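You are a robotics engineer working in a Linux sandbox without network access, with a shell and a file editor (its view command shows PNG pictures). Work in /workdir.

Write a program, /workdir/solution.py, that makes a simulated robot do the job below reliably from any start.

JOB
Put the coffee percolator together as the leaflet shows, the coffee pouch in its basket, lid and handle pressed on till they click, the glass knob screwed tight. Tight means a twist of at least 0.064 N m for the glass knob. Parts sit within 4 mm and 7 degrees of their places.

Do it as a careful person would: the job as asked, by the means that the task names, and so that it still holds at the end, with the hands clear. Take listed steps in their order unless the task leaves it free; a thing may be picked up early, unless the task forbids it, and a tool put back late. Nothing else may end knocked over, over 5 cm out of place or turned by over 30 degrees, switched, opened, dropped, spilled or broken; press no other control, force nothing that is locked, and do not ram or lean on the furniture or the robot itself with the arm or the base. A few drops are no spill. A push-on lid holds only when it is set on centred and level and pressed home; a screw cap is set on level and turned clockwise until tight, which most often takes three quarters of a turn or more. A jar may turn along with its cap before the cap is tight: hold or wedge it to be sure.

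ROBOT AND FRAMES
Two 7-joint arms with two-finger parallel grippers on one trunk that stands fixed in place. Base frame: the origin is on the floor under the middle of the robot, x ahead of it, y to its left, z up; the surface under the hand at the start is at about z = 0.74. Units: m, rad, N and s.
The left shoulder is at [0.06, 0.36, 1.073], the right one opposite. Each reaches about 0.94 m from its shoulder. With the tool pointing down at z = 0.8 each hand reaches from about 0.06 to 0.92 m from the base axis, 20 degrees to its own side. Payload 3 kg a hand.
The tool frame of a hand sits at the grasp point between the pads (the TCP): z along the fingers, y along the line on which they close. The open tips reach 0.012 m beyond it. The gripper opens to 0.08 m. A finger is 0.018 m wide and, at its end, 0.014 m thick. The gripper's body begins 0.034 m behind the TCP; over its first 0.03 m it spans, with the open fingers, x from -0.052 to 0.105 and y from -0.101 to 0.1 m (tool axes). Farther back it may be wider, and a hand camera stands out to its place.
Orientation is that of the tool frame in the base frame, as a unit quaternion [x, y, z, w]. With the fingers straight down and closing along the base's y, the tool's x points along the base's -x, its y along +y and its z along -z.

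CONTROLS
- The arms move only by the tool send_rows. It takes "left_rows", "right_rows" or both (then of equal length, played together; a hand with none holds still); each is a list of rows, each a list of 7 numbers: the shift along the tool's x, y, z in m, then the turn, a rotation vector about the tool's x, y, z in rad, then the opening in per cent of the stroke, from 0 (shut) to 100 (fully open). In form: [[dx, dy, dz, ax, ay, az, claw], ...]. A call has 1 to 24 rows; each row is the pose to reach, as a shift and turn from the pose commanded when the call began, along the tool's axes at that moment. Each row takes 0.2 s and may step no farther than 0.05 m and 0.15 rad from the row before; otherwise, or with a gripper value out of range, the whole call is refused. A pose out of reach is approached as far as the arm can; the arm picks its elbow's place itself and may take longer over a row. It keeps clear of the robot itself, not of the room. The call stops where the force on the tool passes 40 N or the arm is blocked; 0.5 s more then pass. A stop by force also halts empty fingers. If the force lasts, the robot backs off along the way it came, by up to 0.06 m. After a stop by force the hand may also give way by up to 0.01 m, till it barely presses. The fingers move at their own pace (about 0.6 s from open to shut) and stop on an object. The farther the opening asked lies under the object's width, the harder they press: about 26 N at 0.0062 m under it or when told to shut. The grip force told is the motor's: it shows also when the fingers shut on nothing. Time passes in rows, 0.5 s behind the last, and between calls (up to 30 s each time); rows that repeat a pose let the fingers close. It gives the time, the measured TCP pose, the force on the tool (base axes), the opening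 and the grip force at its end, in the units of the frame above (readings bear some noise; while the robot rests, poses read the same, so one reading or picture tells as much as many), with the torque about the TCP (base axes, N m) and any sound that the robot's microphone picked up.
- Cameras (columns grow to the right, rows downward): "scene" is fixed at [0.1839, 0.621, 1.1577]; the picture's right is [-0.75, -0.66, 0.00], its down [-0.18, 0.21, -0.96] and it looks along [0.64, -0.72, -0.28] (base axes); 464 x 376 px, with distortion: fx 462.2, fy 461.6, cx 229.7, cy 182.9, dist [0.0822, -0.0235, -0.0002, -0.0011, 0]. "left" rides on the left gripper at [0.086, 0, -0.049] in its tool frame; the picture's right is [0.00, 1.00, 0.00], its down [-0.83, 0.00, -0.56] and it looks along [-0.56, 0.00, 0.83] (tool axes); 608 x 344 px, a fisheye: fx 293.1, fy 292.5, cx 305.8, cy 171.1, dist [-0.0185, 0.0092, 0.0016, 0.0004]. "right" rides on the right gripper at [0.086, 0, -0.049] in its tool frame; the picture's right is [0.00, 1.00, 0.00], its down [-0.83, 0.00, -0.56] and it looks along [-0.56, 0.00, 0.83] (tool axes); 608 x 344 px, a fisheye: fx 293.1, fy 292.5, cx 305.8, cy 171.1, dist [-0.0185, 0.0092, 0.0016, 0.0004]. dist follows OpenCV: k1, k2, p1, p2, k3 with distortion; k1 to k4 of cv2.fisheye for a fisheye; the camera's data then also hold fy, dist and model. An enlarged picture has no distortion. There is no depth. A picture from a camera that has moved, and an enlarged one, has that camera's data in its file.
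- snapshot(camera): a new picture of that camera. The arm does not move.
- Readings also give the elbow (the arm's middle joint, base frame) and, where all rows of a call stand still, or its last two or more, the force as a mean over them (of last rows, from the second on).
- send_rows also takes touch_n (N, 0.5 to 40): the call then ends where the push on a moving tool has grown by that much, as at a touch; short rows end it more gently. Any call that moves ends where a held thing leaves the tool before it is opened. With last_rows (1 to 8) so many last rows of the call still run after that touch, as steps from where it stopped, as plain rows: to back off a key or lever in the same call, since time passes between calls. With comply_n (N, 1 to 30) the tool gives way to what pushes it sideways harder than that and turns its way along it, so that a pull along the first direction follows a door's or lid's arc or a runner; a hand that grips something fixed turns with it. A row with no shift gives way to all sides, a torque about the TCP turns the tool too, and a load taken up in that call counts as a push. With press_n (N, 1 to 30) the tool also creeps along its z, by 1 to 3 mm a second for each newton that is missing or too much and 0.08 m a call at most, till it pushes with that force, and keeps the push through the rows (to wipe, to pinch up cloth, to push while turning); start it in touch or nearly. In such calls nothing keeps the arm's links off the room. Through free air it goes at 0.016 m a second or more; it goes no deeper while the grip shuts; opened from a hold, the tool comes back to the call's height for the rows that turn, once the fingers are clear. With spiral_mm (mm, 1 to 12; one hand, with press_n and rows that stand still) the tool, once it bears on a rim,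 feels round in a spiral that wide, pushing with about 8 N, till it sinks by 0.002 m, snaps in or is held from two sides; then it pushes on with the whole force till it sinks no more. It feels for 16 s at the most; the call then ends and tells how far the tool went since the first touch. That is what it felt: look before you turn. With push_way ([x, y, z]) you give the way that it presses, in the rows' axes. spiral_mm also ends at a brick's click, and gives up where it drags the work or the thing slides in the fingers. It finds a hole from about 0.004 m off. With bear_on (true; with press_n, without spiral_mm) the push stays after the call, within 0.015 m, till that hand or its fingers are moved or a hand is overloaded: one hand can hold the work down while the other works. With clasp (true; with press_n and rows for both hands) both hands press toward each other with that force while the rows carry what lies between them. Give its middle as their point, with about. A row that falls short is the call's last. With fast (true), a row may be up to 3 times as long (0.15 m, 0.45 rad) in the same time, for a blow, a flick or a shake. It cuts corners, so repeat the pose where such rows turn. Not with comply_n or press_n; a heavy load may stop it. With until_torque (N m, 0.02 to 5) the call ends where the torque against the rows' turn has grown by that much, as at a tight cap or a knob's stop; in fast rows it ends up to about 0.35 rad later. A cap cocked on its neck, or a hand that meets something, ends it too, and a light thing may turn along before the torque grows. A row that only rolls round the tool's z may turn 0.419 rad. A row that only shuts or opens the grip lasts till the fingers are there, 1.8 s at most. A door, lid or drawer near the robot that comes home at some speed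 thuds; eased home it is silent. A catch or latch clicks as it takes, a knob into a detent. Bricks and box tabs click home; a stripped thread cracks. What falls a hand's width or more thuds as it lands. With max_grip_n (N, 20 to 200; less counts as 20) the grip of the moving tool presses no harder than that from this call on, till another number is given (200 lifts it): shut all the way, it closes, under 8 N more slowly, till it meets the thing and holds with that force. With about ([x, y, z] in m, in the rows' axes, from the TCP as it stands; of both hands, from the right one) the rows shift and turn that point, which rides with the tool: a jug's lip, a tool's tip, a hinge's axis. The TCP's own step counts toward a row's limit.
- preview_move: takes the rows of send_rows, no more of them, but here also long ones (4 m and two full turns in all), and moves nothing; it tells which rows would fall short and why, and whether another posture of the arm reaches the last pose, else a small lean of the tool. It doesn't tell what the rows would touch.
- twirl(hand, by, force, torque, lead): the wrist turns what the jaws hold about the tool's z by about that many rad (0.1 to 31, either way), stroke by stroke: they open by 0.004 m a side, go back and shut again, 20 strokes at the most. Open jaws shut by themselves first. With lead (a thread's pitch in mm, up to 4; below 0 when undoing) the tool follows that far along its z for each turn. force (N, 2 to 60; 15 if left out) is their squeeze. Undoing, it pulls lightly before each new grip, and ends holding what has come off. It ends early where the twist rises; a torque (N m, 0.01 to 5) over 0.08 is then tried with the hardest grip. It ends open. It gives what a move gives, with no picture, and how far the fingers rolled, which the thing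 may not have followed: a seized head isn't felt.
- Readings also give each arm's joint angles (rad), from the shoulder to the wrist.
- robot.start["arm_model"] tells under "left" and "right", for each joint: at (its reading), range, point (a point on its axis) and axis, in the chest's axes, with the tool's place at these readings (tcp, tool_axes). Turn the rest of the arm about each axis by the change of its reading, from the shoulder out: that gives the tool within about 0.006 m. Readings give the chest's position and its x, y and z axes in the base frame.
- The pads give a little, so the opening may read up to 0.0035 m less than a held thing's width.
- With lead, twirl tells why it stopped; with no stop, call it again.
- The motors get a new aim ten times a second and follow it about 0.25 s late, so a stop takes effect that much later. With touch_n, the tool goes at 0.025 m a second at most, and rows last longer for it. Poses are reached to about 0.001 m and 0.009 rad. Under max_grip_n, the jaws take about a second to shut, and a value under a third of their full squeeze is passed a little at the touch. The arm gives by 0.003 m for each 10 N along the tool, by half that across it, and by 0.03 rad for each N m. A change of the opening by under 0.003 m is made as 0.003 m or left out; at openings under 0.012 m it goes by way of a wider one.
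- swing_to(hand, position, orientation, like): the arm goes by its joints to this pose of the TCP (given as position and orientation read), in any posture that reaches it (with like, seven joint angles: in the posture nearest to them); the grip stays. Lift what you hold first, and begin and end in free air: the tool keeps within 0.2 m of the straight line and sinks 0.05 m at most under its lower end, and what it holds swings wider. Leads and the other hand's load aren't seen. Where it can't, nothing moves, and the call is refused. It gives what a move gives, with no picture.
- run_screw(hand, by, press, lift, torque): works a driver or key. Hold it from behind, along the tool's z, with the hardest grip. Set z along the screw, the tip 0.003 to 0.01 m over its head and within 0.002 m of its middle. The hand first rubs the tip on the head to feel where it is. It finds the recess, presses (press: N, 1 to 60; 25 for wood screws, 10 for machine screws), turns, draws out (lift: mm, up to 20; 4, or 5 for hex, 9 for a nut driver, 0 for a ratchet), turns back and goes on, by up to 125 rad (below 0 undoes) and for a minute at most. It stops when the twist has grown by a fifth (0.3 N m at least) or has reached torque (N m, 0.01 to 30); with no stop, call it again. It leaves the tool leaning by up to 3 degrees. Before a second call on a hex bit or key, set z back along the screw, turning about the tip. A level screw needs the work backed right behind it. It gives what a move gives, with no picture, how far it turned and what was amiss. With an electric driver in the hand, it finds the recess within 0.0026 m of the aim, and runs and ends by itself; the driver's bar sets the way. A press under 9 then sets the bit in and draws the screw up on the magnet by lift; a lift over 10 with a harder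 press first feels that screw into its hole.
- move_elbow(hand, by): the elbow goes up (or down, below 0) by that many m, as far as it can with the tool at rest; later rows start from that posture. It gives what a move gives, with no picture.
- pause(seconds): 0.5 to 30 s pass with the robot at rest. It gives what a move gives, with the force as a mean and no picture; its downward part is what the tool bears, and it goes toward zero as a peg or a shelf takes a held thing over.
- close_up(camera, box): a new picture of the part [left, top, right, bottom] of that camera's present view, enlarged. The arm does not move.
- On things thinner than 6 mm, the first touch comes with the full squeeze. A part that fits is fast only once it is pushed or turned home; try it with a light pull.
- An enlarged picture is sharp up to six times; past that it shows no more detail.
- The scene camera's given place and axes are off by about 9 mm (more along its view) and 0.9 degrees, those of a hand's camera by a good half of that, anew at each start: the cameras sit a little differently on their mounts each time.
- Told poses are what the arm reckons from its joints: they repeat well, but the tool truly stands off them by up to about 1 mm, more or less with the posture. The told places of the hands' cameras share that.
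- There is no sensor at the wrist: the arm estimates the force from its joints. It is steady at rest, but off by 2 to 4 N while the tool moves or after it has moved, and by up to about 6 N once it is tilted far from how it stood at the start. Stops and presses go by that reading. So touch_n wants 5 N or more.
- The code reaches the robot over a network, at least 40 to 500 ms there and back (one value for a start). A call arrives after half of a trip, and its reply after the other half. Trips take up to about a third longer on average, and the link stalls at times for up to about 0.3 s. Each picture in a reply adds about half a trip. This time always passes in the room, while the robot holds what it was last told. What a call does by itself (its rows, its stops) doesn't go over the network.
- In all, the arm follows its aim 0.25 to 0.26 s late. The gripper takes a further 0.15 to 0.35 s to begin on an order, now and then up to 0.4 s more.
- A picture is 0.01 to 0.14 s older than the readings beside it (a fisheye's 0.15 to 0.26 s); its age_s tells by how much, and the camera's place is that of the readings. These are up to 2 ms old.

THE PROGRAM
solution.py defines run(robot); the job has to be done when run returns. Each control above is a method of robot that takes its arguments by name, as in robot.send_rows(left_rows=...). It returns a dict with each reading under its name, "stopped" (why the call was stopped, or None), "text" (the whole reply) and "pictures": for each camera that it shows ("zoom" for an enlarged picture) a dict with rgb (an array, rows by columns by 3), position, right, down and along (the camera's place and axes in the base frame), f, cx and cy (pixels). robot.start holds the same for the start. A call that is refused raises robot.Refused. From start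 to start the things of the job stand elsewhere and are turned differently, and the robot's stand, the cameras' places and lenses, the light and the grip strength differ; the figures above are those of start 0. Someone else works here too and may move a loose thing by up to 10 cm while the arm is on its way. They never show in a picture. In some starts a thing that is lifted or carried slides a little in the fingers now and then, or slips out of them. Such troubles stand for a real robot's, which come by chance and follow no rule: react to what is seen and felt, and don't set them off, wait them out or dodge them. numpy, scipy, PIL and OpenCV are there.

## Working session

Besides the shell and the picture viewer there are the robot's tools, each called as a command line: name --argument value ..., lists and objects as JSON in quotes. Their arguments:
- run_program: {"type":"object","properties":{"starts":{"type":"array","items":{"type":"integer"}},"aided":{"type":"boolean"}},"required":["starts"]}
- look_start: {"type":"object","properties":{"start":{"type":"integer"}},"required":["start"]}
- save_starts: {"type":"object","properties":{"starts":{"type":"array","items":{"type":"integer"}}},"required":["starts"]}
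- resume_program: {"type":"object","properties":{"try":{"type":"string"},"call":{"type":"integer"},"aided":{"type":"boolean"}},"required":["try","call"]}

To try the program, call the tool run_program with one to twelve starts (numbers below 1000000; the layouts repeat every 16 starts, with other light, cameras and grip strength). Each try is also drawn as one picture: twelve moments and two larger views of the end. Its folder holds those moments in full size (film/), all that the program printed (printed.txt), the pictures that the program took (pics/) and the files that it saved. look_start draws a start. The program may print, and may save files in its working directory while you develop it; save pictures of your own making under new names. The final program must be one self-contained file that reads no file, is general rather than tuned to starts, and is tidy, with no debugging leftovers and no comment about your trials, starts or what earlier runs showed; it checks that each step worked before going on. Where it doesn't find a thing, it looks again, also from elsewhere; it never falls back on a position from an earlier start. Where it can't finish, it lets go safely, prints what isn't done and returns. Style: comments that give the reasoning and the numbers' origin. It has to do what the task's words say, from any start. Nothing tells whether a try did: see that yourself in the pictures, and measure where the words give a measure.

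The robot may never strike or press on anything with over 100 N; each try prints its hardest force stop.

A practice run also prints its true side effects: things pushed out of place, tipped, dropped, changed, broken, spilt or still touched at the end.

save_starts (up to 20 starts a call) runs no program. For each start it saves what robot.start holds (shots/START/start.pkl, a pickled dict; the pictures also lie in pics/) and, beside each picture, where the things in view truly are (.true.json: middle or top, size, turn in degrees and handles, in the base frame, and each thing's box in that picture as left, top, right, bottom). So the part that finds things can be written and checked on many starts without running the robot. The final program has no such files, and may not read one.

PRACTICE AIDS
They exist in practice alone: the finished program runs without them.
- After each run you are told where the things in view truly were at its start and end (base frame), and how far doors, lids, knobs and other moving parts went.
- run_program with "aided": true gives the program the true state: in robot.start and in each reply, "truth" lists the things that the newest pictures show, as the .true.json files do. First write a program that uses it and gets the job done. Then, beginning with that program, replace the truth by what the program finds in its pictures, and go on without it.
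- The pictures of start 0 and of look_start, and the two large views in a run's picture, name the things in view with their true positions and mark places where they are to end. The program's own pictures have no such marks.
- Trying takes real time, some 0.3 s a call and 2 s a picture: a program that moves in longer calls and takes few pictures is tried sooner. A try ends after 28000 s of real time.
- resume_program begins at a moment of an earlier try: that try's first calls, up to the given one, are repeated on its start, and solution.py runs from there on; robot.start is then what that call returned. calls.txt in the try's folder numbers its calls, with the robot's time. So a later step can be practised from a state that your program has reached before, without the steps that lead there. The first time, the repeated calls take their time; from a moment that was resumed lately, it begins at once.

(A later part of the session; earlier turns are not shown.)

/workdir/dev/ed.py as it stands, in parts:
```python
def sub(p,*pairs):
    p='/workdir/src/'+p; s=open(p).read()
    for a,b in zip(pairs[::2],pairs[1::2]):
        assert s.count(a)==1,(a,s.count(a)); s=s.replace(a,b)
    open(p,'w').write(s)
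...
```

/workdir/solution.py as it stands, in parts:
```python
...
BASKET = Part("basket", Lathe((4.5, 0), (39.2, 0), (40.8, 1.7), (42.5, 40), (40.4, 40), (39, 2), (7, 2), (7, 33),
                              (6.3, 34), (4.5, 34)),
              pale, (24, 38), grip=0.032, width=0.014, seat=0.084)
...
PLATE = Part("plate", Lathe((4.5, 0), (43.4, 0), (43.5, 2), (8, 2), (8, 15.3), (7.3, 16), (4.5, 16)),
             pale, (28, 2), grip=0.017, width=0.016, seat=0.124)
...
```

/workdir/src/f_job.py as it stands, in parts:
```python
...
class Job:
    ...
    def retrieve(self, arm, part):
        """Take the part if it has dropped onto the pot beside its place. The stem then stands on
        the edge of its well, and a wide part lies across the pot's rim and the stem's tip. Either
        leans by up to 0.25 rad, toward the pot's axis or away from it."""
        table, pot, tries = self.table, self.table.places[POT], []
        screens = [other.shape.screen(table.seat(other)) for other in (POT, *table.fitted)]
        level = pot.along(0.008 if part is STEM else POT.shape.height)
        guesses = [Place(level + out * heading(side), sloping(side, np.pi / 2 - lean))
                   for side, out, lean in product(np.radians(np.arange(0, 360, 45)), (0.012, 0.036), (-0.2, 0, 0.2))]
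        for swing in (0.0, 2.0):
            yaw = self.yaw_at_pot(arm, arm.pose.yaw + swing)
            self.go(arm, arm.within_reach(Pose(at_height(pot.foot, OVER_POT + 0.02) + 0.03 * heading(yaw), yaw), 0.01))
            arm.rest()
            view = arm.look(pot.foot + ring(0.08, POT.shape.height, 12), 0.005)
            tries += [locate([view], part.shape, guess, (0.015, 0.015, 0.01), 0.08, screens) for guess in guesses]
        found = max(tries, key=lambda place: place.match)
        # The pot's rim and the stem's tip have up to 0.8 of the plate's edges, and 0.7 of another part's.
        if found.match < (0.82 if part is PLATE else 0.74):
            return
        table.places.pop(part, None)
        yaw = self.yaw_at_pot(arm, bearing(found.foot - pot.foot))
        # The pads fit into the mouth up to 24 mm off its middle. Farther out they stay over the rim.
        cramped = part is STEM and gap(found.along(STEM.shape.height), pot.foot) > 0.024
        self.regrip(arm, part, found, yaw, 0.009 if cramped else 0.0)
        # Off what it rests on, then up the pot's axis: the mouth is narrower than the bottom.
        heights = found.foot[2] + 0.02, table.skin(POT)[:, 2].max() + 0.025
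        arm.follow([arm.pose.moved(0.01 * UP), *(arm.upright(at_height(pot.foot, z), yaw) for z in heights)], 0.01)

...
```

```bash
cd /workdir && python3 - <<'E'
import sys; sys.path.insert(0,'dev')
from ed import sub
sub('f_job.py',
'''        # The pot's rim and the stem's tip have up to 0.8 of the plate's edges, and 0.7 of another part's.
        if found.match < (0.82 if part is PLATE else 0.74):
''','''        # The pot's rim and the stem's tip are much like the basket or the plate: they have up to
        # 0.8 of their edges, and up to 0.65 of another part's.
        if found.match < (0.83 if part in (BASKET, PLATE) else 0.67):
''',
'leans by up to 0.25 rad','leans by up to 0.3 rad')
E
./build.sh && python3 dev/lint.py | head -2; cp solution.py dev/solution_084.py; rm -rf dev/src_084; cp -r src dev/src_084; diff dev/solution_080.py solution.py
```

```text
1916 solution.py
unused ['_', '__init__']
undefined []
210a211
>         self.size = picture["rgb"].shape[:2]
212,214c213
<         # With logarithms, an edge counts as much in the dark pot as in the sun.
<         self.light = np.log(cv2.GaussianBlur(picture["rgb"].astype(np.float32), (0, 0), 0.8) + 10)
<         dx, dy = (cv2.Sobel(self.light, -1, k, 1 - k, scale=1 / 8) for k in (1, 0))
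---
>         dx, dy = (cv2.Sobel(self.light(), -1, k, 1 - k, scale=1 / 8) for k in (1, 0))
217a217,220
>     def light(self):
>         """With logarithms, an edge counts as much in the dark pot as in the sun."""
>         return np.log(cv2.GaussianBlur(self.picture["rgb"].astype(np.float32), (0, 0), 0.8) + 10)
> 
233c236
<         inside = ((pixels > 2) & (pixels < np.array(self.light.shape[1::-1]) - 3)).all(axis=-1)
---
>         inside = ((pixels > 2) & (pixels < np.array(self.size[::-1]) - 3)).all(axis=-1)
241c244
<         red, green, blue = cv2.split(self.light)
---
>         red, green, blue = cv2.split(self.light())
255c258
<         mask = np.zeros(self.light.shape[:2], np.float32)
---
>         mask = np.zeros(self.size, np.float32)
273c276
<             field = cv2.GaussianBlur(field, (0, 0), blur) * np.hypot(1, blur / 1.5)
---
>             field = cv2.GaussianBlur(field, (0, 0), blur) * np.float32(np.hypot(1, blur / 1.5))
994c997
<         self.places, covered = {}, [np.zeros(view.light.shape[:2], np.float32) for view in views]
---
>         self.places, covered = {}, [np.zeros(view.size, np.float32) for view in views]
1317c1320,1322
<         """Settle whether the part is in its place. One that slipped may have dropped there."""
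---
>         """Settle whether the part is in its place. One that slipped may have dropped there or,
>         if it is too long or wide to get lost, be stuck beside it."""
>         arm = self.by_nearness()[0]
1320c1325
<         if self.is_seated(self.by_nearness()[0], part):
---
>         if self.is_seated(arm, part):
1323a1329,1330
>             if part in (STEM, BASKET, POUCH, PLATE, LID) and arm.works_at(self.table.places[POT]):
>                 self.retrieve(arm, part)
1600,1602c1607,1611
<     def regrip(self, arm, part, place, yaw):
<         """Take hold of a part that is on the pot: the handle with a level hand."""
<         pose = Pose(place.along(part.grip), yaw, -np.pi / 2 if part is HANDLE else 0.0)
---
>     def regrip(self, arm, part, place, yaw, higher=0.0):
>         """Take hold of a part that is on the pot: along its axis, or the handle with a level hand."""
>         x, y, z = turn(-yaw * UP) @ place.axis
>         tilt = -np.pi / 2 if part is HANDLE else np.arcsin(-x)
>         pose = Pose(place.along(part.grip + higher), yaw, tilt, np.arctan2(-y, z))
1609a1619,1647
>     def retrieve(self, arm, part):
>         """Take the part if it has dropped onto the pot beside its place. The stem then stands on
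>         the edge of its well, and a wide part lies across the pot's rim and the stem's tip. Either
>         leans by up to 0.3 rad, toward the pot's axis or away from it."""
>         table, pot, tries = self.table, self.table.places[POT], []
>         screens = [other.shape.screen(table.seat(other)) for other in (POT, *table.fitted)]
>         level = pot.along(0.008 if part is STEM else POT.shape.height)
>         guesses = [Place(level + out * heading(side), sloping(side, np.pi / 2 - lean))
>                    for side, out, lean in product(np.radians(np.arange(0, 360, 45)), (0.012, 0.036), (-0.2, 0, 0.2))]
>         for swing in (0.0, 2.0):
>             yaw = self.yaw_at_pot(arm, arm.pose.yaw + swing)
>             self.go(arm, arm.within_reach(Pose(at_height(pot.foot, OVER_POT + 0.02) + 0.03 * heading(yaw), yaw), 0.01))
>             arm.rest()
>             view = arm.look(pot.foot + ring(0.08, POT.shape.height, 12), 0.005)
>             tries += [locate([view], part.shape, guess, (0.015, 0.015, 0.01), 0.08, screens) for guess in guesses]
>         found = max(tries, key=lambda place: place.match)
>         # The pot's rim and the stem's tip are much like the basket or the plate: they have up to
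>         # 0.8 of their edges, and up to 0.65 of another part's.
>         if found.match < (0.83 if part in (BASKET, PLATE) else 0.67):
>             return
>         table.places.pop(part, None)
>         yaw = self.yaw_at_pot(arm, bearing(found.foot - pot.foot))
>         # The pads fit into the mouth up to 24 mm off its middle. Farther out they stay over the rim.
>         cramped = part is STEM and gap(found.along(STEM.shape.height), pot.foot) > 0.024
>         self.regrip(arm, part, found, yaw, 0.009 if cramped else 0.0)
>         # Off what it rests on, then up the pot's axis: the mouth is narrower than the bottom.
>         heights = found.foot[2] + 0.02, table.skin(POT)[:, 2].max() + 0.025
>         arm.follow([arm.pose.moved(0.01 * UP), *(arm.upright(at_height(pot.foot, z), yaw) for z in heights)], 0.01)
> 
1807,1808c1845,1846
<         table, arm = self.table, self.by_nearness()[0]
<         if part not in table.fitted:
---
>         table, arm = self.table, max(self.by_nearness(), key=lambda arm: arm.part is part)
>         if part not in table.fitted and not arm.part:
1814c1852
<         elif part in (LID, HANDLE) and not self.clicked():  # it only dropped into place
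---
>         elif part in (LID, HANDLE) and not arm.part and not self.clicked():  # it only dropped into place
```

```bash
cd /workdir && wc -l solution.py && cmp solution.py dev/solution_084.py && echo same; free -m; ls; ls runs 2>/dev/null | tail -5
```

```text
1916 solution.py
same
               total        used        free      shared  buff/cache   available
Mem:            3984         381        3466          13         401        3603
Swap:              0           0           0
__pycache__
build.sh
dev
last.sh
mont.py
ortho.py
pics
rect.py
rep.sh
runs
see.py
sheet.py
shots
solution.py
src
start0
083_start348
083_start349
083_start353
083_start357
083_start358
```

run_program --starts '[360,361,362,363,364,365,366,367,368,369,370,371]'

```text
start 360: the program ran to its end; ended at 987 s after 486 calls; force stops 0; side effects: none; picture: runs/084_start360/film.png
truly, at the start (base frame, m): percolator pot middle [0.694, -0.003, 0.809], turned -66.0 degrees; pump stem middle [0.793, 0.163, 0.811], turned 123.0 degrees; basket spring middle [0.827, -0.158, 0.749], turned -172.0 degrees; coffee basket middle [0.679, 0.17, 0.76], turned -93.0 degrees; coffee pouch middle [0.841, 0.29, 0.753], turned -142.0 degrees; spreader plate middle [0.629, -0.295, 0.748], turned 71.0 degrees; percolator lid middle [0.796, -0.316, 0.756], turned -66.0 degrees; glass knob middle [0.574, -0.155, 0.756], turned -77.0 degrees; wooden handle middle [0.737, -0.502, 0.753], turned -33.0 degrees
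truly, at the end (base frame, m): percolator pot middle [0.7, 0.0, 0.809], turned -106.0 degrees; pump stem middle [0.7, -0.002, 0.815], turned 158.0 degrees; coffee basket middle [0.7, -0.002, 0.844], turned 16.0 degrees; coffee pouch middle [0.7, -0.001, 0.84], turned -114.0 degrees; spreader plate middle [0.7, -0.002, 0.872], turned -50.0 degrees; percolator lid middle [0.699, -0.002, 0.887], turned 174.0 degrees; glass knob middle [0.699, -0.002, 0.913], turned -27.0 degrees; wooden handle middle [0.676, -0.085, 0.817], turned -103.0 degrees; burner grate middle [0.735, 0.728, 0.965], turned 0.0 degrees; burner cap middle [0.734, 0.728, 0.954], turned 0.0 degrees
truly, parts that move: red gift box left inner wall turns from 90 (shut) to 0 (open) degrees: -0 at the start, -0 to -0 on the way, -0 at the end; red gift box left wall top turns from 90 (shut) to 0 (open) degrees: -0 at the start, -0 to -0 on the way, -0 at the end; red gift box left outer wall turns from 90 (shut) to 0 (open) degrees: -0 at the start, -0 to -0 on the way, -0 at the end; red gift box left back ear turns from 90 (shut) to 0 (open) degrees: 0 at the start, 0 to 0 on the way, 0 at the end; red gift box left front ear turns from 90 (shut) to 0 (open) degrees: -0 at the start, -0 to -0 on the way, -0 at the end; red gift box left lid wing turns from 90 (shut) to 0 (open) degrees: 0 at the start, 0 to 0 on the way, 0 at the end
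Trouble: the fingers shut on 0 mm, which isn't the spring.
The percolator is put together.

start 361: the program ran to its end; ended at 1114 s after 544 calls; force stops 0; side effects: none; picture: runs/084_start361/film.png
truly, at the start (base frame, m): percolator pot middle [0.788, 0.045, 0.809], turned -9.0 degrees; pump stem middle [0.828, -0.211, 0.811], turned -37.0 degrees; basket spring middle [0.792, 0.174, 0.749], turned -135.0 degrees; coffee basket middle [0.717, 0.289, 0.76], turned -127.0 degrees; coffee pouch middle [0.622, 0.029, 0.753], turned -172.0 degrees; spreader plate middle [0.617, -0.071, 0.748], turned -87.0 degrees; percolator lid middle [0.67, -0.409, 0.756], turned 93.0 degrees; glass knob middle [0.794, -0.382, 0.756], turned -103.0 degrees; wooden handle middle [0.697, -0.196, 0.753], turned 131.0 degrees
truly, at the end (base frame, m): percolator pot middle [0.654, 0.098, 0.809], turned -88.0 degrees; pump stem middle [0.654, 0.095, 0.815], turned 168.0 degrees; basket spring middle [0.654, 0.094, 0.815], turned 151.0 degrees; coffee basket middle [0.654, 0.095, 0.844], turned -50.0 degrees; coffee pouch middle [0.654, 0.096, 0.84], turned -36.0 degrees; spreader plate middle [0.654, 0.095, 0.872], turned 27.0 degrees; percolator lid middle [0.654, 0.096, 0.887], turned -46.0 degrees; glass knob middle [0.654, 0.096, 0.913], turned -125.0 degrees; wooden handle middle [0.658, 0.01, 0.817], turned -102.0 degrees; burner grate middle [0.735, 0.728, 0.965], turned 0.0 degrees; burner cap middle [0.734, 0.728, 0.954], turned 0.0 degrees
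truly, parts that move: red gift box left inner wall turns from 90 (shut) to 0 (open) degrees: -0 at the start, -0 to -0 on the way, -0 at the end; red gift box left wall top turns from 90 (shut) to 0 (open) degrees: -0 at the start, -0 to -0 on the way, -0 at the end; red gift box left outer wall turns from 90 (shut) to 0 (open) degrees: -0 at the start, -0 to -0 on the way, -0 at the end; red gift box left front ear turns from 90 (shut) to 0 (open) degrees: -0 at the start, -0 to -0 on the way, -0 at the end; red gift box left back ear turns from 90 (shut) to 0 (open) degrees: 0 at the start, 0 to 0 on the way, 0 at the end
The percolator is put together.

start 362: the program ran to its end; ended at 843 s after 421 calls; force stops 0; side effects: none; picture: runs/084_start362/film.png
truly, at the start (base frame, m): percolator pot middle [0.77, -0.089, 0.809], turned -21.0 degrees; pump stem middle [0.667, 0.201, 0.811], turned 175.0 degrees; basket spring middle [0.796, 0.277, 0.749], turned -8.0 degrees; coffee basket middle [0.595, 0.006, 0.76], turned -7.0 degrees; coffee pouch middle [0.774, 0.165, 0.753], turned -74.0 degrees; spreader plate middle [0.601, -0.358, 0.748], turned 35.0 degrees; percolator lid middle [0.741, -0.312, 0.756], turned 13.0 degrees; glass knob middle [0.706, -0.439, 0.756], turned 26.0 degrees; wooden handle middle [0.843, -0.36, 0.753], turned -71.0 degrees
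truly, at the end (base frame, m): percolator pot middle [0.614, -0.166, 0.809], turned -99.0 degrees; pump stem middle [0.615, -0.168, 0.815], turned 172.0 degrees; basket spring middle [0.616, -0.169, 0.815], turned -18.0 degrees; coffee basket middle [0.615, -0.168, 0.844], turned 65.0 degrees; coffee pouch middle [0.613, -0.168, 0.84], turned -77.0 degrees; spreader plate middle [0.616, -0.168, 0.872], turned -130.0 degrees; percolator lid middle [0.614, -0.168, 0.887], turned -105.0 degrees; glass knob middle [0.614, -0.168, 0.913], turned 124.0 degrees; wooden handle middle [0.6, -0.253, 0.817], turned -104.0 degrees; burner grate middle [0.735, 0.728, 0.965], turned 0.0 degrees; burner cap middle [0.734, 0.728, 0.954], turned 0.0 degrees
truly, parts that move: red gift box left inner wall turns from 90 (shut) to 0 (open) degrees: -0 at the start, -0 to -0 on the way, -0 at the end; red gift box left wall top turns from 90 (shut) to 0 (open) degrees: -0 at the start, -0 to -0 on the way, -0 at the end; red gift box left outer wall turns from 90 (shut) to 0 (open) degrees: -0 at the start, -0 to -0 on the way, -0 at the end; red gift box left back ear turns from 90 (shut) to 0 (open) degrees: 0 at the start, 0 to 0 on the way, 0 at the end; red gift box left front ear turns from 90 (shut) to 0 (open) degrees: -0 at the start, -0 to -0 on the way, -0 at the end; red gift box left lid wing turns from 90 (shut) to 0 (open) degrees: 0 at the start, 0 to 0 on the way, 0 at the end
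The percolator is put together.

start 363: the program ran to its end; ended at 894 s after 463 calls; force stops 0; side effects: none; picture: runs/084_start363/film.png
truly, at the start (base frame, m): percolator pot middle [0.777, -0.155, 0.809], turned -9.0 degrees; pump stem middle [0.851, 0.008, 0.811], turned -28.0 degrees; basket spring middle [0.74, -0.023, 0.749], turned -3.0 degrees; coffee basket middle [0.695, 0.085, 0.76], turned -8.0 degrees; coffee pouch middle [0.706, 0.256, 0.753], turned 151.0 degrees; spreader plate middle [0.571, -0.196, 0.748], turned -48.0 degrees; percolator lid middle [0.733, -0.318, 0.756], turned -154.0 degrees; glass knob middle [0.861, -0.426, 0.756], turned 158.0 degrees; wooden handle middle [0.695, -0.451, 0.753], turned -102.0 degrees
truly, at the end (base frame, m): percolator pot middle [0.609, -0.006, 0.809], turned -85.0 degrees; pump stem middle [0.609, -0.01, 0.815], turned -73.0 degrees; basket spring middle [0.61, -0.009, 0.815], turned 134.0 degrees; coffee basket middle [0.609, -0.01, 0.844], turned 69.0 degrees; coffee pouch middle [0.608, -0.009, 0.84], turned 153.0 degrees; spreader plate middle [0.61, -0.009, 0.872], turned 143.0 degrees; percolator lid middle [0.609, -0.009, 0.887], turned 52.0 degrees; glass knob middle [0.609, -0.009, 0.913], turned -109.0 degrees; wooden handle middle [0.617, -0.094, 0.817], turned -106.0 degrees; burner grate middle [0.735, 0.728, 0.965], turned 0.0 degrees; burner cap middle [0.734, 0.728, 0.954], turned 0.0 degrees
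truly, parts that move: red gift box left inner wall turns from 90 (shut) to 0 (open) degrees: -0 at the start, -0 to -0 on the way, -0 at the end; red gift box left wall top turns from 90 (shut) to 0 (open) degrees: -0 at the start, -0 to -0 on the way, -0 at the end; red gift box left back ear turns from 90 (shut) to 0 (open) degrees: 0 at the start, 0 to 0 on the way, 0 at the end; red gift box left lid wing turns from 90 (shut) to 0 (open) degrees: 0 at the start, 0 to 0 on the way, 0 at the end; red gift box left outer wall turns from 90 (shut) to 0 (open) degrees: -0 at the start, -0 to -0 on the way, -0 at the end; red gift box left front ear turns from 90 (shut) to 0 (open) degrees: -0 at the start, -0 to -0 on the way, -0 at the end
The percolator is put together.

start 364: the program ran to its end; ended at 1272 s after 541 calls; force stops 0; side effects: none; picture: runs/084_start364/film.png
truly, at the start (base frame, m): percolator pot middle [0.688, -0.04, 0.809], turned -155.0 degrees; pump stem middle [0.595, 0.155, 0.811], turned -50.0 degrees; basket spring middle [0.626, 0.231, 0.749], turned 160.0 degrees; coffee basket middle [0.758, 0.133, 0.76], turned 94.0 degrees; coffee pouch middle [0.635, 0.335, 0.753], turned -78.0 degrees; spreader plate middle [0.609, -0.261, 0.748], turned -60.0 degrees; percolator lid middle [0.742, -0.259, 0.756], turned 8.0 degrees; glass knob middle [0.828, -0.348, 0.756], turned -91.0 degrees; wooden handle middle [0.571, -0.377, 0.753], turned -91.0 degrees
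truly, at the end (base frame, m): percolator pot middle [0.701, -0.031, 0.809], turned -104.0 degrees; pump stem middle [0.701, -0.034, 0.815], turned 155.0 degrees; basket spring middle [0.701, -0.034, 0.815], turned 89.0 degrees; coffee basket middle [0.701, -0.034, 0.844], turned -124.0 degrees; coffee pouch middle [0.701, -0.035, 0.84], turned 93.0 degrees; spreader plate middle [0.701, -0.034, 0.872], turned -157.0 degrees; percolator lid middle [0.701, -0.034, 0.887], turned -28.0 degrees; glass knob middle [0.701, -0.034, 0.913], turned 135.0 degrees; wooden handle middle [0.68, -0.117, 0.817], turned -108.0 degrees; burner grate middle [0.735, 0.728, 0.965], turned 0.0 degrees; burner cap middle [0.734, 0.728, 0.954], turned 0.0 degrees
truly, parts that move: red gift box left inner wall turns from 90 (shut) to 0 (open) degrees: -0 at the start, -0 to -0 on the way, -0 at the end; red gift box left wall top turns from 90 (shut) to 0 (open) degrees: -0 at the start, -0 to -0 on the way, -0 at the end
Trouble: the spring is not in the fingers.
The percolator is put together.

start 365: the program ran to its end; ended at 939 s after 496 calls; force stops 0; side effects: none; picture: runs/084_start365/film.png
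truly, at the start (base frame, m): percolator pot middle [0.741, -0.049, 0.809], turned 119.0 degrees; pump stem middle [0.751, 0.122, 0.811], turned 140.0 degrees; basket spring middle [0.629, 0.168, 0.749], turned -16.0 degrees; coffee basket middle [0.687, 0.298, 0.76], turned -138.0 degrees; coffee pouch middle [0.872, 0.16, 0.753], turned -165.0 degrees; spreader plate middle [0.642, -0.35, 0.748], turned 174.0 degrees; percolator lid middle [0.797, -0.258, 0.756], turned 176.0 degrees; glass knob middle [0.582, -0.098, 0.756], turned -134.0 degrees; wooden handle middle [0.752, -0.383, 0.753], turned -6.0 degrees
truly, at the end (base frame, m): percolator pot middle [0.661, 0.014, 0.809], turned -87.0 degrees; pump stem middle [0.661, 0.011, 0.815], turned -8.0 degrees; basket spring middle [0.661, 0.011, 0.815], turned -89.0 degrees; coffee basket middle [0.661, 0.01, 0.844], turned 91.0 degrees; coffee pouch middle [0.659, 0.01, 0.84], turned 44.0 degrees; spreader plate middle [0.661, 0.01, 0.872], turned -112.0 degrees; percolator lid middle [0.661, 0.012, 0.887], turned -102.0 degrees; glass knob middle [0.661, 0.012, 0.913], turned 18.0 degrees; wooden handle middle [0.665, -0.074, 0.817], turned -104.0 degrees; burner grate middle [0.735, 0.728, 0.965], turned 0.0 degrees
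truly, parts that move: red gift box left inner wall turns from 90 (shut) to 0 (open) degrees: -0 at the start, -0 to -0 on the way, -0 at the end; red gift box left wall top turns from 90 (shut) to 0 (open) degrees: -0 at the start, -0 to -0 on the way, -0 at the end; red gift box left back ear turns from 90 (shut) to 0 (open) degrees: 0 at the start, 0 to 0 on the way, 0 at the end; red gift box left outer wall turns from 90 (shut) to 0 (open) degrees: -0 at the start, -0 to -0 on the way, -0 at the end
Trouble: the fingers shut on 0 mm, which isn't the pouch.
The percolator is put together.

start 366: the program ran to its end; ended at 1164 s after 534 calls; force stops 0; side effects: none; picture: runs/084_start366/film.png
truly, at the start (base frame, m): percolator pot middle [0.765, -0.029, 0.809], turned -72.0 degrees; pump stem middle [0.606, -0.149, 0.811], turned -22.0 degrees; basket spring middle [0.845, 0.28, 0.749], turned 140.0 degrees; coffee basket middle [0.67, 0.211, 0.76], turned -153.0 degrees; coffee pouch middle [0.808, 0.178, 0.753], turned -161.0 degrees; spreader plate middle [0.707, -0.311, 0.748], turned 41.0 degrees; percolator lid middle [0.837, -0.339, 0.756], turned -90.0 degrees; glass knob middle [0.697, -0.46, 0.756], turned 6.0 degrees; wooden handle middle [0.796, -0.426, 0.753], turned -36.0 degrees
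truly, at the end (base frame, m): percolator pot middle [0.642, 0.022, 0.809], turned -104.0 degrees; pump stem middle [0.642, 0.019, 0.815], turned -109.0 degrees; basket spring middle [0.643, 0.019, 0.815], turned -177.0 degrees; coffee basket middle [0.642, 0.02, 0.844], turned -134.0 degrees; coffee pouch middle [0.641, 0.02, 0.84], turned -90.0 degrees; spreader plate middle [0.642, 0.02, 0.872], turned -60.0 degrees; percolator lid middle [0.641, 0.02, 0.887], turned -174.0 degrees; glass knob middle [0.641, 0.02, 0.913], turned 33.0 degrees; wooden handle middle [0.621, -0.063, 0.817], turned -80.0 degrees; burner grate middle [0.735, 0.728, 0.965], turned 0.0 degrees; burner cap middle [0.734, 0.728, 0.954], turned 0.0 degrees
truly, parts that move: red gift box left inner wall turns from 90 (shut) to 0 (open) degrees: -0 at the start, -0 to -0 on the way, -0 at the end; red gift box left wall top turns from 90 (shut) to 0 (open) degrees: -0 at the start, -0 to -0 on the way, -0 at the end; red gift box left outer wall turns from 90 (shut) to 0 (open) degrees: -0 at the start, -0 to -0 on the way, -0 at the end; red gift box left back ear turns from 90 (shut) to 0 (open) degrees: 0 at the start, 0 to 0 on the way, 0 at the end; red gift box left front ear turns from 90 (shut) to 0 (open) degrees: -0 at the start, -0 to -0 on the way, -0 at the end; red gift box left lid wing turns from 90 (shut) to 0 (open) degrees: 0 at the start, 0 to 0 on the way, 0 at the end
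Trouble: the left arm stopped: stopped in row 9 (left hand): the held thing left the tool; the commanded pose is now the measured one.
Trouble: the handle is not where it was seen.
The percolator is put together.

start 367: the program ran to its end; ended at 945 s after 512 calls; force stops 0; side effects: none; picture: runs/084_start367/film.png
truly, at the start (base frame, m): percolator pot middle [0.658, -0.363, 0.809], turned 75.0 degrees; pump stem middle [0.792, 0.07, 0.811], turned -55.0 degrees; basket spring middle [0.719, -0.024, 0.749], turned 48.0 degrees; coffee basket middle [0.597, 0.127, 0.76], turned -150.0 degrees; coffee pouch middle [0.648, 0.255, 0.753], turned 82.0 degrees; spreader plate middle [0.823, -0.296, 0.748], turned -110.0 degrees; percolator lid middle [0.83, -0.447, 0.756], turned -37.0 degrees; glass knob middle [0.737, -0.117, 0.756], turned -11.0 degrees; wooden handle middle [0.855, -0.029, 0.753], turned -143.0 degrees
truly, at the end (base frame, m): percolator pot middle [0.602, -0.162, 0.809], turned -104.0 degrees; pump stem middle [0.601, -0.164, 0.815], turned -169.0 degrees; basket spring middle [0.601, -0.165, 0.815], turned -156.0 degrees; coffee basket middle [0.601, -0.164, 0.844], turned 112.0 degrees; coffee pouch middle [0.601, -0.163, 0.84], turned -29.0 degrees; spreader plate middle [0.601, -0.164, 0.872], turned 72.0 degrees; percolator lid middle [0.602, -0.164, 0.887], turned 91.0 degrees; glass knob middle [0.602, -0.164, 0.913], turned -161.0 degrees; wooden handle middle [0.582, -0.247, 0.817], turned -78.0 degrees; burner grate middle [0.735, 0.678, 0.965], turned 0.0 degrees; burner cap middle [0.734, 0.678, 0.954], turned 0.0 degrees
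truly, parts that move: red gift box left inner wall turns from 90 (shut) to 0 (open) degrees: -0 at the start, -0 to -0 on the way, -0 at the end; red gift box left wall top turns from 90 (shut) to 0 (open) degrees: -0 at the start, -0 to -0 on the way, -0 at the end; red gift box left back ear turns from 90 (shut) to 0 (open) degrees: 0 at the start, 0 to 0 on the way, 0 at the end
Trouble: the plate is not where it was seen.
The percolator is put together.

start 368: the program ran to its end; ended at 883 s after 478 calls; force stops 0; side effects: none; picture: runs/084_start368/film.png
truly, at the start (base frame, m): percolator pot middle [0.68, -0.021, 0.809], turned 46.0 degrees; pump stem middle [0.736, 0.21, 0.811], turned 137.0 degrees; basket spring middle [0.709, 0.136, 0.749], turned 103.0 degrees; coffee basket middle [0.864, 0.112, 0.76], turned -179.0 degrees; coffee pouch middle [0.848, 0.255, 0.753], turned 118.0 degrees; spreader plate middle [0.619, -0.358, 0.748], turned 165.0 degrees; percolator lid middle [0.758, -0.317, 0.756], turned -27.0 degrees; glass knob middle [0.704, -0.452, 0.756], turned 92.0 degrees; wooden handle middle [0.854, -0.064, 0.753], turned 90.0 degrees
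truly, at the end (base frame, m): percolator pot middle [0.689, -0.016, 0.809], turned -103.0 degrees; pump stem middle [0.689, -0.017, 0.815], turned 74.0 degrees; basket spring middle [0.689, -0.018, 0.815], turned -9.0 degrees; coffee basket middle [0.689, -0.017, 0.844], turned -147.0 degrees; coffee pouch middle [0.69, -0.018, 0.84], turned 65.0 degrees; spreader plate middle [0.689, -0.017, 0.872], turned -61.0 degrees; percolator lid middle [0.689, -0.018, 0.887], turned 104.0 degrees; glass knob middle [0.689, -0.018, 0.913], turned -4.0 degrees; wooden handle middle [0.668, -0.101, 0.817], turned -104.0 degrees; burner grate middle [0.735, 0.728, 0.965], turned 0.0 degrees; burner cap middle [0.734, 0.728, 0.954], turned 0.0 degrees
truly, parts that move: red gift box left inner wall turns from 90 (shut) to 0 (open) degrees: -0 at the start, -0 to -0 on the way, -0 at the end; red gift box left wall top turns from 90 (shut) to 0 (open) degrees: -0 at the start, -0 to -0 on the way, -0 at the end; red gift box left outer wall turns from 90 (shut) to 0 (open) degrees: -0 at the start, -0 to -0 on the way, -0 at the end; red gift box left back ear turns from 90 (shut) to 0 (open) degrees: 0 at the start, 0 to 0 on the way, 0 at the end; red gift box left front ear turns from 90 (shut) to 0 (open) degrees: -0 at the start, -0 to -0 on the way, -0 at the end; red gift box left lid wing turns from 90 (shut) to 0 (open) degrees: 0 at the start, 0 to 0 on the way, 0 at the end
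The percolator is put together.

start 369: the program ran to its end; ended at 1116 s after 502 calls; force stops 0; side effects: none; picture: runs/084_start369/film.png
truly, at the start (base frame, m): percolator pot middle [0.771, -0.012, 0.809], turned -47.0 degrees; pump stem middle [0.598, 0.026, 0.811], turned -23.0 degrees; basket spring middle [0.733, 0.147, 0.749], turned -54.0 degrees; coffee basket middle [0.619, 0.191, 0.76], turned 45.0 degrees; coffee pouch middle [0.847, 0.199, 0.753], turned 144.0 degrees; spreader plate middle [0.721, -0.269, 0.748], turned 118.0 degrees; percolator lid middle [0.902, -0.393, 0.756], turned 2.0 degrees; glass knob middle [0.736, -0.395, 0.756], turned 19.0 degrees; wooden handle middle [0.618, -0.224, 0.753], turned 80.0 degrees
truly, at the end (base frame, m): percolator pot middle [0.712, -0.025, 0.809], turned -123.0 degrees; pump stem middle [0.711, -0.027, 0.815], turned 12.0 degrees; basket spring middle [0.71, -0.026, 0.815], turned -38.0 degrees; coffee basket middle [0.711, -0.027, 0.844], turned 123.0 degrees; coffee pouch middle [0.712, -0.028, 0.84], turned 140.0 degrees; spreader plate middle [0.711, -0.026, 0.872], turned -14.0 degrees; percolator lid middle [0.711, -0.027, 0.887], turned -138.0 degrees; glass knob middle [0.711, -0.027, 0.913], turned -13.0 degrees; wooden handle middle [0.664, -0.098, 0.817], turned -103.0 degrees; burner grate middle [0.735, 0.728, 0.965], turned 0.0 degrees; burner cap middle [0.734, 0.728, 0.954], turned 0.0 degrees
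truly, parts that move: red gift box left inner wall turns from 90 (shut) to 0 (open) degrees: -0 at the start, -0 to -0 on the way, -0 at the end; red gift box left lid wing turns from 90 (shut) to 0 (open) degrees: 0 at the start, 0 to 0 on the way, 0 at the end; red gift box left wall top turns from 90 (shut) to 0 (open) degrees: -0 at the start, -0 to -0 on the way, -0 at the end; red gift box left back ear turns from 90 (shut) to 0 (open) degrees: 0 at the start, 0 to 0 on the way, 0 at the end; red gift box left front ear turns from 90 (shut) to 0 (open) degrees: -0 at the start, -0 to -0 on the way, -0 at the end; red gift box left outer wall turns from 90 (shut) to 0 (open) degrees: -0 at the start, -0 to -0 on the way, -0 at the end
Trouble: the fingers shut on 0 mm, which isn't the lid.
The percolator is put together.

start 370: the program ran to its end; ended at 1050 s after 515 calls; force stops 0; side effects: none; picture: runs/084_start370/film.png
truly, at the start (base frame, m): percolator pot middle [0.695, -0.063, 0.809], turned -7.0 degrees; pump stem middle [0.767, 0.091, 0.811], turned -100.0 degrees; basket spring middle [0.845, -0.007, 0.749], turned -70.0 degrees; coffee basket middle [0.691, 0.241, 0.76], turned -136.0 degrees; coffee pouch middle [0.606, 0.067, 0.753], turned -77.0 degrees; spreader plate middle [0.807, -0.446, 0.748], turned 122.0 degrees; percolator lid middle [0.812, -0.249, 0.756], turned 86.0 degrees; glass knob middle [0.712, -0.261, 0.756], turned 53.0 degrees; wooden handle middle [0.616, -0.388, 0.753], turned -23.0 degrees
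truly, at the end (base frame, m): percolator pot middle [0.637, -0.097, 0.809], turned -86.0 degrees; pump stem middle [0.638, -0.1, 0.815], turned -107.0 degrees; basket spring middle [0.638, -0.101, 0.815], turned -121.0 degrees; coffee basket middle [0.638, -0.101, 0.844], turned -138.0 degrees; coffee pouch middle [0.637, -0.1, 0.84], turned -111.0 degrees; spreader plate middle [0.638, -0.1, 0.872], turned -15.0 degrees; percolator lid middle [0.637, -0.1, 0.887], turned -38.0 degrees; glass knob middle [0.637, -0.1, 0.913], turned 171.0 degrees; wooden handle middle [0.643, -0.185, 0.817], turned -106.0 degrees; burner grate middle [0.735, 0.728, 0.965], turned 0.0 degrees; burner cap middle [0.734, 0.728, 0.954], turned 0.0 degrees
truly, parts that move: red gift box left inner wall turns from 90 (shut) to 0 (open) degrees: -0 at the start, -0 to -0 on the way, -0 at the end; red gift box left wall top turns from 90 (shut) to 0 (open) degrees: -0 at the start, -0 to -0 on the way, -0 at the end; red gift box left back ear turns from 90 (shut) to 0 (open) degrees: 0 at the start, 0 to 0 on the way, 0 at the end; red gift box left lid wing turns from 90 (shut) to 0 (open) degrees: 0 at the start, 0 to 0 on the way, 0 at the end; red gift box left outer wall turns from 90 (shut) to 0 (open) degrees: -0 at the start, -0 to -0 on the way, -0 at the end; red gift box left front ear turns from 90 (shut) to 0 (open) degrees: -0 at the start, -0 to -0 on the way, -0 at the end
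The percolator is put together.

start 371: the program ran to its end; ended at 869 s after 479 calls; force stops 0; side effects: none; picture: runs/084_start371/film.png
truly, at the start (base frame, m): percolator pot middle [0.779, 0.019, 0.809], turned 57.0 degrees; pump stem middle [0.604, -0.047, 0.811], turned 18.0 degrees; basket spring middle [0.625, 0.034, 0.749], turned -47.0 degrees; coffee basket middle [0.629, 0.247, 0.76], turned -44.0 degrees; coffee pouch middle [0.795, 0.218, 0.753], turned 143.0 degrees; spreader plate middle [0.705, -0.161, 0.748], turned -9.0 degrees; percolator lid middle [0.762, -0.299, 0.756], turned -98.0 degrees; glass knob middle [0.896, -0.346, 0.756], turned 52.0 degrees; wooden handle middle [0.707, -0.429, 0.753], turned -19.0 degrees
truly, at the end (base frame, m): percolator pot middle [0.725, -0.01, 0.809], turned -105.0 degrees; pump stem middle [0.726, -0.012, 0.815], turned 93.0 degrees; basket spring middle [0.725, -0.012, 0.815], turned -10.0 degrees; coffee basket middle [0.726, -0.011, 0.844], turned -53.0 degrees; coffee pouch middle [0.727, -0.013, 0.84], turned 72.0 degrees; spreader plate middle [0.726, -0.011, 0.872], turned 13.0 degrees; percolator lid middle [0.725, -0.013, 0.887], turned 23.0 degrees; glass knob middle [0.725, -0.013, 0.913], turned -86.0 degrees; wooden handle middle [0.702, -0.095, 0.817], turned -110.0 degrees; burner grate middle [0.735, 0.728, 0.965], turned 0.0 degrees; burner cap middle [0.734, 0.728, 0.954], turned 0.0 degrees
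truly, parts that move: red gift box left inner wall turns from 90 (shut) to 0 (open) degrees: -0 at the start, -0 to -0 on the way, -0 at the end; red gift box left wall top turns from 90 (shut) to 0 (open) degrees: -0 at the start, -0 to -0 on the way, -0 at the end; red gift box left back ear turns from 90 (shut) to 0 (open) degrees: 0 at the start, 0 to 0 on the way, 0 at the end; red gift box left outer wall turns from 90 (shut) to 0 (open) degrees: -0 at the start, -0 to -0 on the way, -0 at the end; red gift box left front ear turns from 90 (shut) to 0 (open) degrees: -0 at the start, -0 to -0 on the way, -0 at the end
The percolator is put together.
```

```bash
cd /workdir && cat dev/ends.py | head -60; python3 dev/ends.py 084; ls runs/084_start360; cat runs/084_start360/printed.txt
```

```text
import sys,glob
from PIL import Image, ImageDraw
runs=sorted(glob.glob(f'/workdir/runs/{sys.argv[1]}_*'))
im=Image.new('RGB',(1280,280*((len(runs)+3)//4)))
for k,r in enumerate(runs):
    f=sorted(glob.glob(r+'/film/*'))[-1]; i=Image.open(f).convert('RGB').resize((320,280)); ImageDraw.Draw(i).text((4,4),r[-8:],fill='yellow'); im.paste(i,(320*(k%4),280*(k//4)))
im.save('/tmp/a.png'); print(f)
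/workdir/runs/084_start371/film/11_869s.png
calls.txt
film
film.png
pics
printed.txt
solution.py
Trouble: the fingers shut on 0 mm, which isn't the spring.
The percolator is put together.
```

View /tmp/a.png

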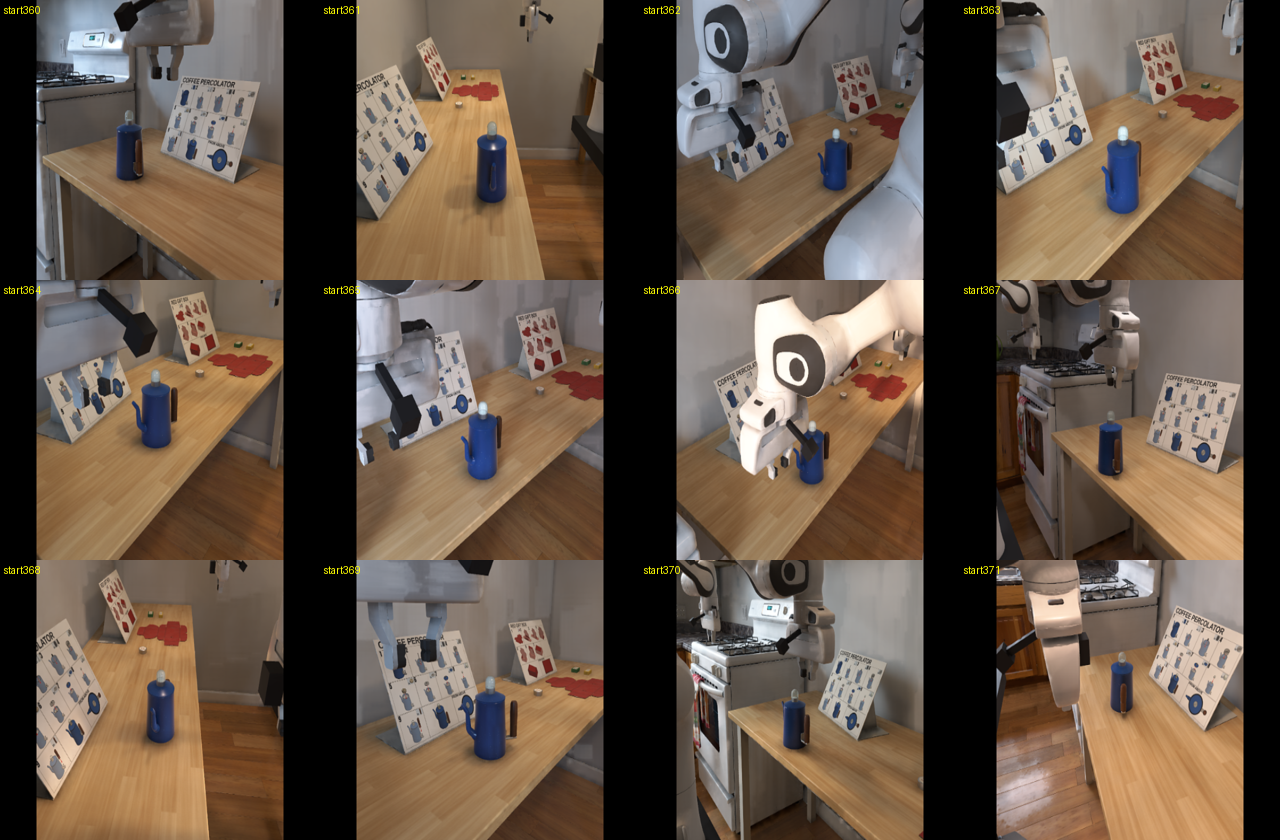

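View /workdir/runs/084_start360/film.png

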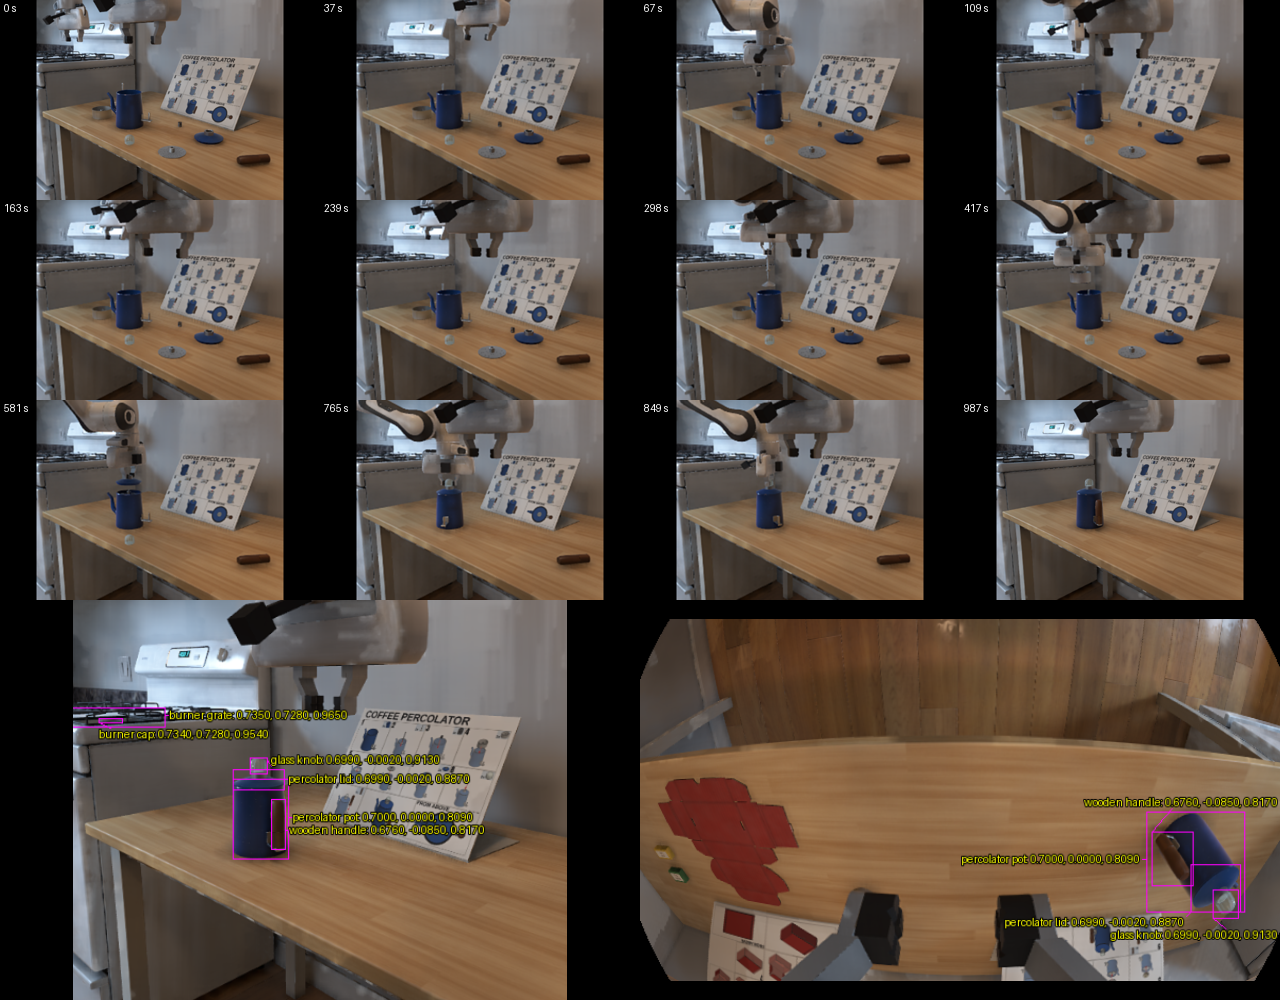

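```bash
cd /workdir && cat dev/timeline.py; cat /tmp/m.py; sed -n 1,12p runs/084_start360/calls.txt; ls runs/084_start360/pics | head -5; ls runs/084_start360/pics | wc -l; grep -n "" runs/084_start360/calls.txt | sed -n 150,225p | cut -c1-150
```

```text
import json,glob,re,sys
run=sys.argv[1]; lo,hi=int(sys.argv[2]),int(sys.argv[3])
calls=[l.split() for l in open(f'runs/{run}/calls.txt')]
pics=iter(sorted(glob.glob(f'runs/{run}/pics/*_zoom.json')))
last=0; line=''
for c in calls:
    n=int(c[0]); t=float(c[1])
    s=f"{c[3][:2]}{n}({t-last:.1f})"; last=t
    if c[3]=='close_up':
        f=next(pics); d=json.load(open(f))
        if lo<=n<=hi: print(line,' => ',n,f[-13:-10],[round(x,3) for x in d['position']], round(d['f'])); 
        line=''
    elif c[3]!='pause': line+=' '+s
if hi>=n: print(line)
import sys
from PIL import Image, ImageDraw
run=sys.argv[1]; ns=sys.argv[2:]
W=320
cols=4
im=Image.new('RGB',(W*cols,W*((len(ns)+cols-1)//cols)))
for i,n in enumerate(ns):
    p=Image.open(f'runs/{run}/pics/{int(n):03d}_zoom.png').convert('RGB'); p.thumbnail((W,W))
    ImageDraw.Draw(p).text((3,3),n,fill='yellow')
    im.paste(p,(i%cols*W,i//cols*W))
im.save('/tmp/a.png')
1 1.4 s send_rows
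2 2.3 s send_rows
3 6.7 s send_rows
4 8.2 s swing_to
5 10.8 s send_rows
6 11.8 s swing_to
7 16.2 s send_rows
8 17.5 s pause
9 17.8 s close_up
10 22.0 s send_rows
11 23.2 s pause
12 23.5 s close_up
000_left.json
000_left.png
000_right.json
000_right.png
000_scene.json
184
150:150 325.5 s send_rows
151:151 326.5 s send_rows
152:152 332.1 s send_rows
153:153 334.1 s send_rows
154:154 335.5 s swing_to
155:155 341.1 s send_rows
156:156 343.3 s send_rows
157:157 344.8 s send_rows
158:158 346.1 s pause
159:159 346.4 s close_up
160:160 347.9 s send_rows
161:161 348.9 s send_rows
162:162 349.9 s send_rows
163:163 353.1 s send_rows
164:164 354.5 s send_rows
165:165 360.2 s send_rows
166:166 361.3 s send_rows
167:167 362.6 s pause
168:168 362.9 s close_up
169:169 363.6 s close_up
170:170 364.2 s close_up
171:171 366.2 s send_rows
172:172 367.5 s send_rows
173:173 368.4 s send_rows
174:174 369.4 s send_rows
175:175 370.4 s send_rows
176:176 371.4 s send_rows
177:177 372.4 s send_rows
178:178 373.5 s send_rows
179:179 377.3 s send_rows
180:180 378.7 s send_rows
181:181 382.1 s send_rows
182:182 383.4 s pause
183:183 383.7 s close_up
184:184 384.3 s close_up
185:185 385.6 s send_rows
186:186 386.6 s send_rows
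187:187 392.1 s send_rows
188:188 394.1 s send_rows
189:189 395.8 s swing_to
190:190 401.4 s send_rows
191:191 402.8 s send_rows
192:192 403.8 s send_rows
193:193 405.1 s pause
194:194 405.4 s close_up
195:195 407.1 s send_rows
196:196 410.3 s send_rows
197:197 411.6 s send_rows
198:198 417.2 s send_rows
199:199 419.4 s send_rows
200:200 420.7 s pause
201:201 421.0 s close_up
202:202 422.3 s close_up
203:203 423.0 s close_up
204:204 425.0 s send_rows
205:205 426.2 s send_rows
206:206 427.1 s send_rows
207:207 428.2 s send_rows
208:208 429.2 s send_rows
209:209 430.2 s send_rows
210:210 431.4 s send_rows
211:211 432.4 s send_rows
212:212 437.6 s send_rows
213:213 438.9 s send_rows
214:214 442.4 s send_rows
215:215 443.8 s pause
216:216 444.1 s close_up
217:217 444.6 s close_up
218:218 446.2 s send_rows
219:219 447.1 s send_rows
220:220 452.8 s send_rows
221:221 455.0 s send_rows
222:222 457.0 s swing_to
223:223 462.7 s send_rows
224:224 465.1 s send_rows
225:225 466.7 s send_rows
```

```bash
cd /workdir && python3 dev/timeline.py 084_start360 100 220 | sed 's/.*=>//' 
```

```text
  105 132 [0.599, 0.271, 1.157] 386
  108 136 [0.6, 0.04, 1.159] 386
  114 143 [0.599, -0.191, 1.159] 386
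  117 146 [0.599, -0.421, 1.158] 386
  126 157 [0.712, 0.186, 0.991] 956
  132 163 [0.671, -0.049, 1.084] 486
  133 164 [0.671, -0.049, 1.084] 791
  148 181 [0.668, -0.052, 1.039] 636
  149 182 [0.668, -0.052, 1.039] 1403
  159 193 [0.767, -0.305, 0.872] 1703
  168 203 [0.67, 0.039, 0.975] 1057
  169 204 [0.67, 0.039, 0.975] 395
  170 205 [0.67, 0.039, 0.975] 2268
  183 219 [0.669, 0.043, 1.038] 633
  184 220 [0.669, 0.043, 1.038] 2268
  194 231 [0.661, 0.255, 0.89] 686
  201 239 [0.683, -0.053, 0.992] 386
  202 240 [0.683, -0.053, 0.992] 451
  203 241 [0.683, -0.053, 0.992] 2268
  216 255 [0.674, -0.088, 1.038] 717
  217 256 [0.674, -0.088, 1.038] 1006
```

```bash
cd /workdir && python3 /tmp/m.py 084_start360 181 182 193 203 204 205 219 220 231 239 255 256
```

```text
(no output)
```

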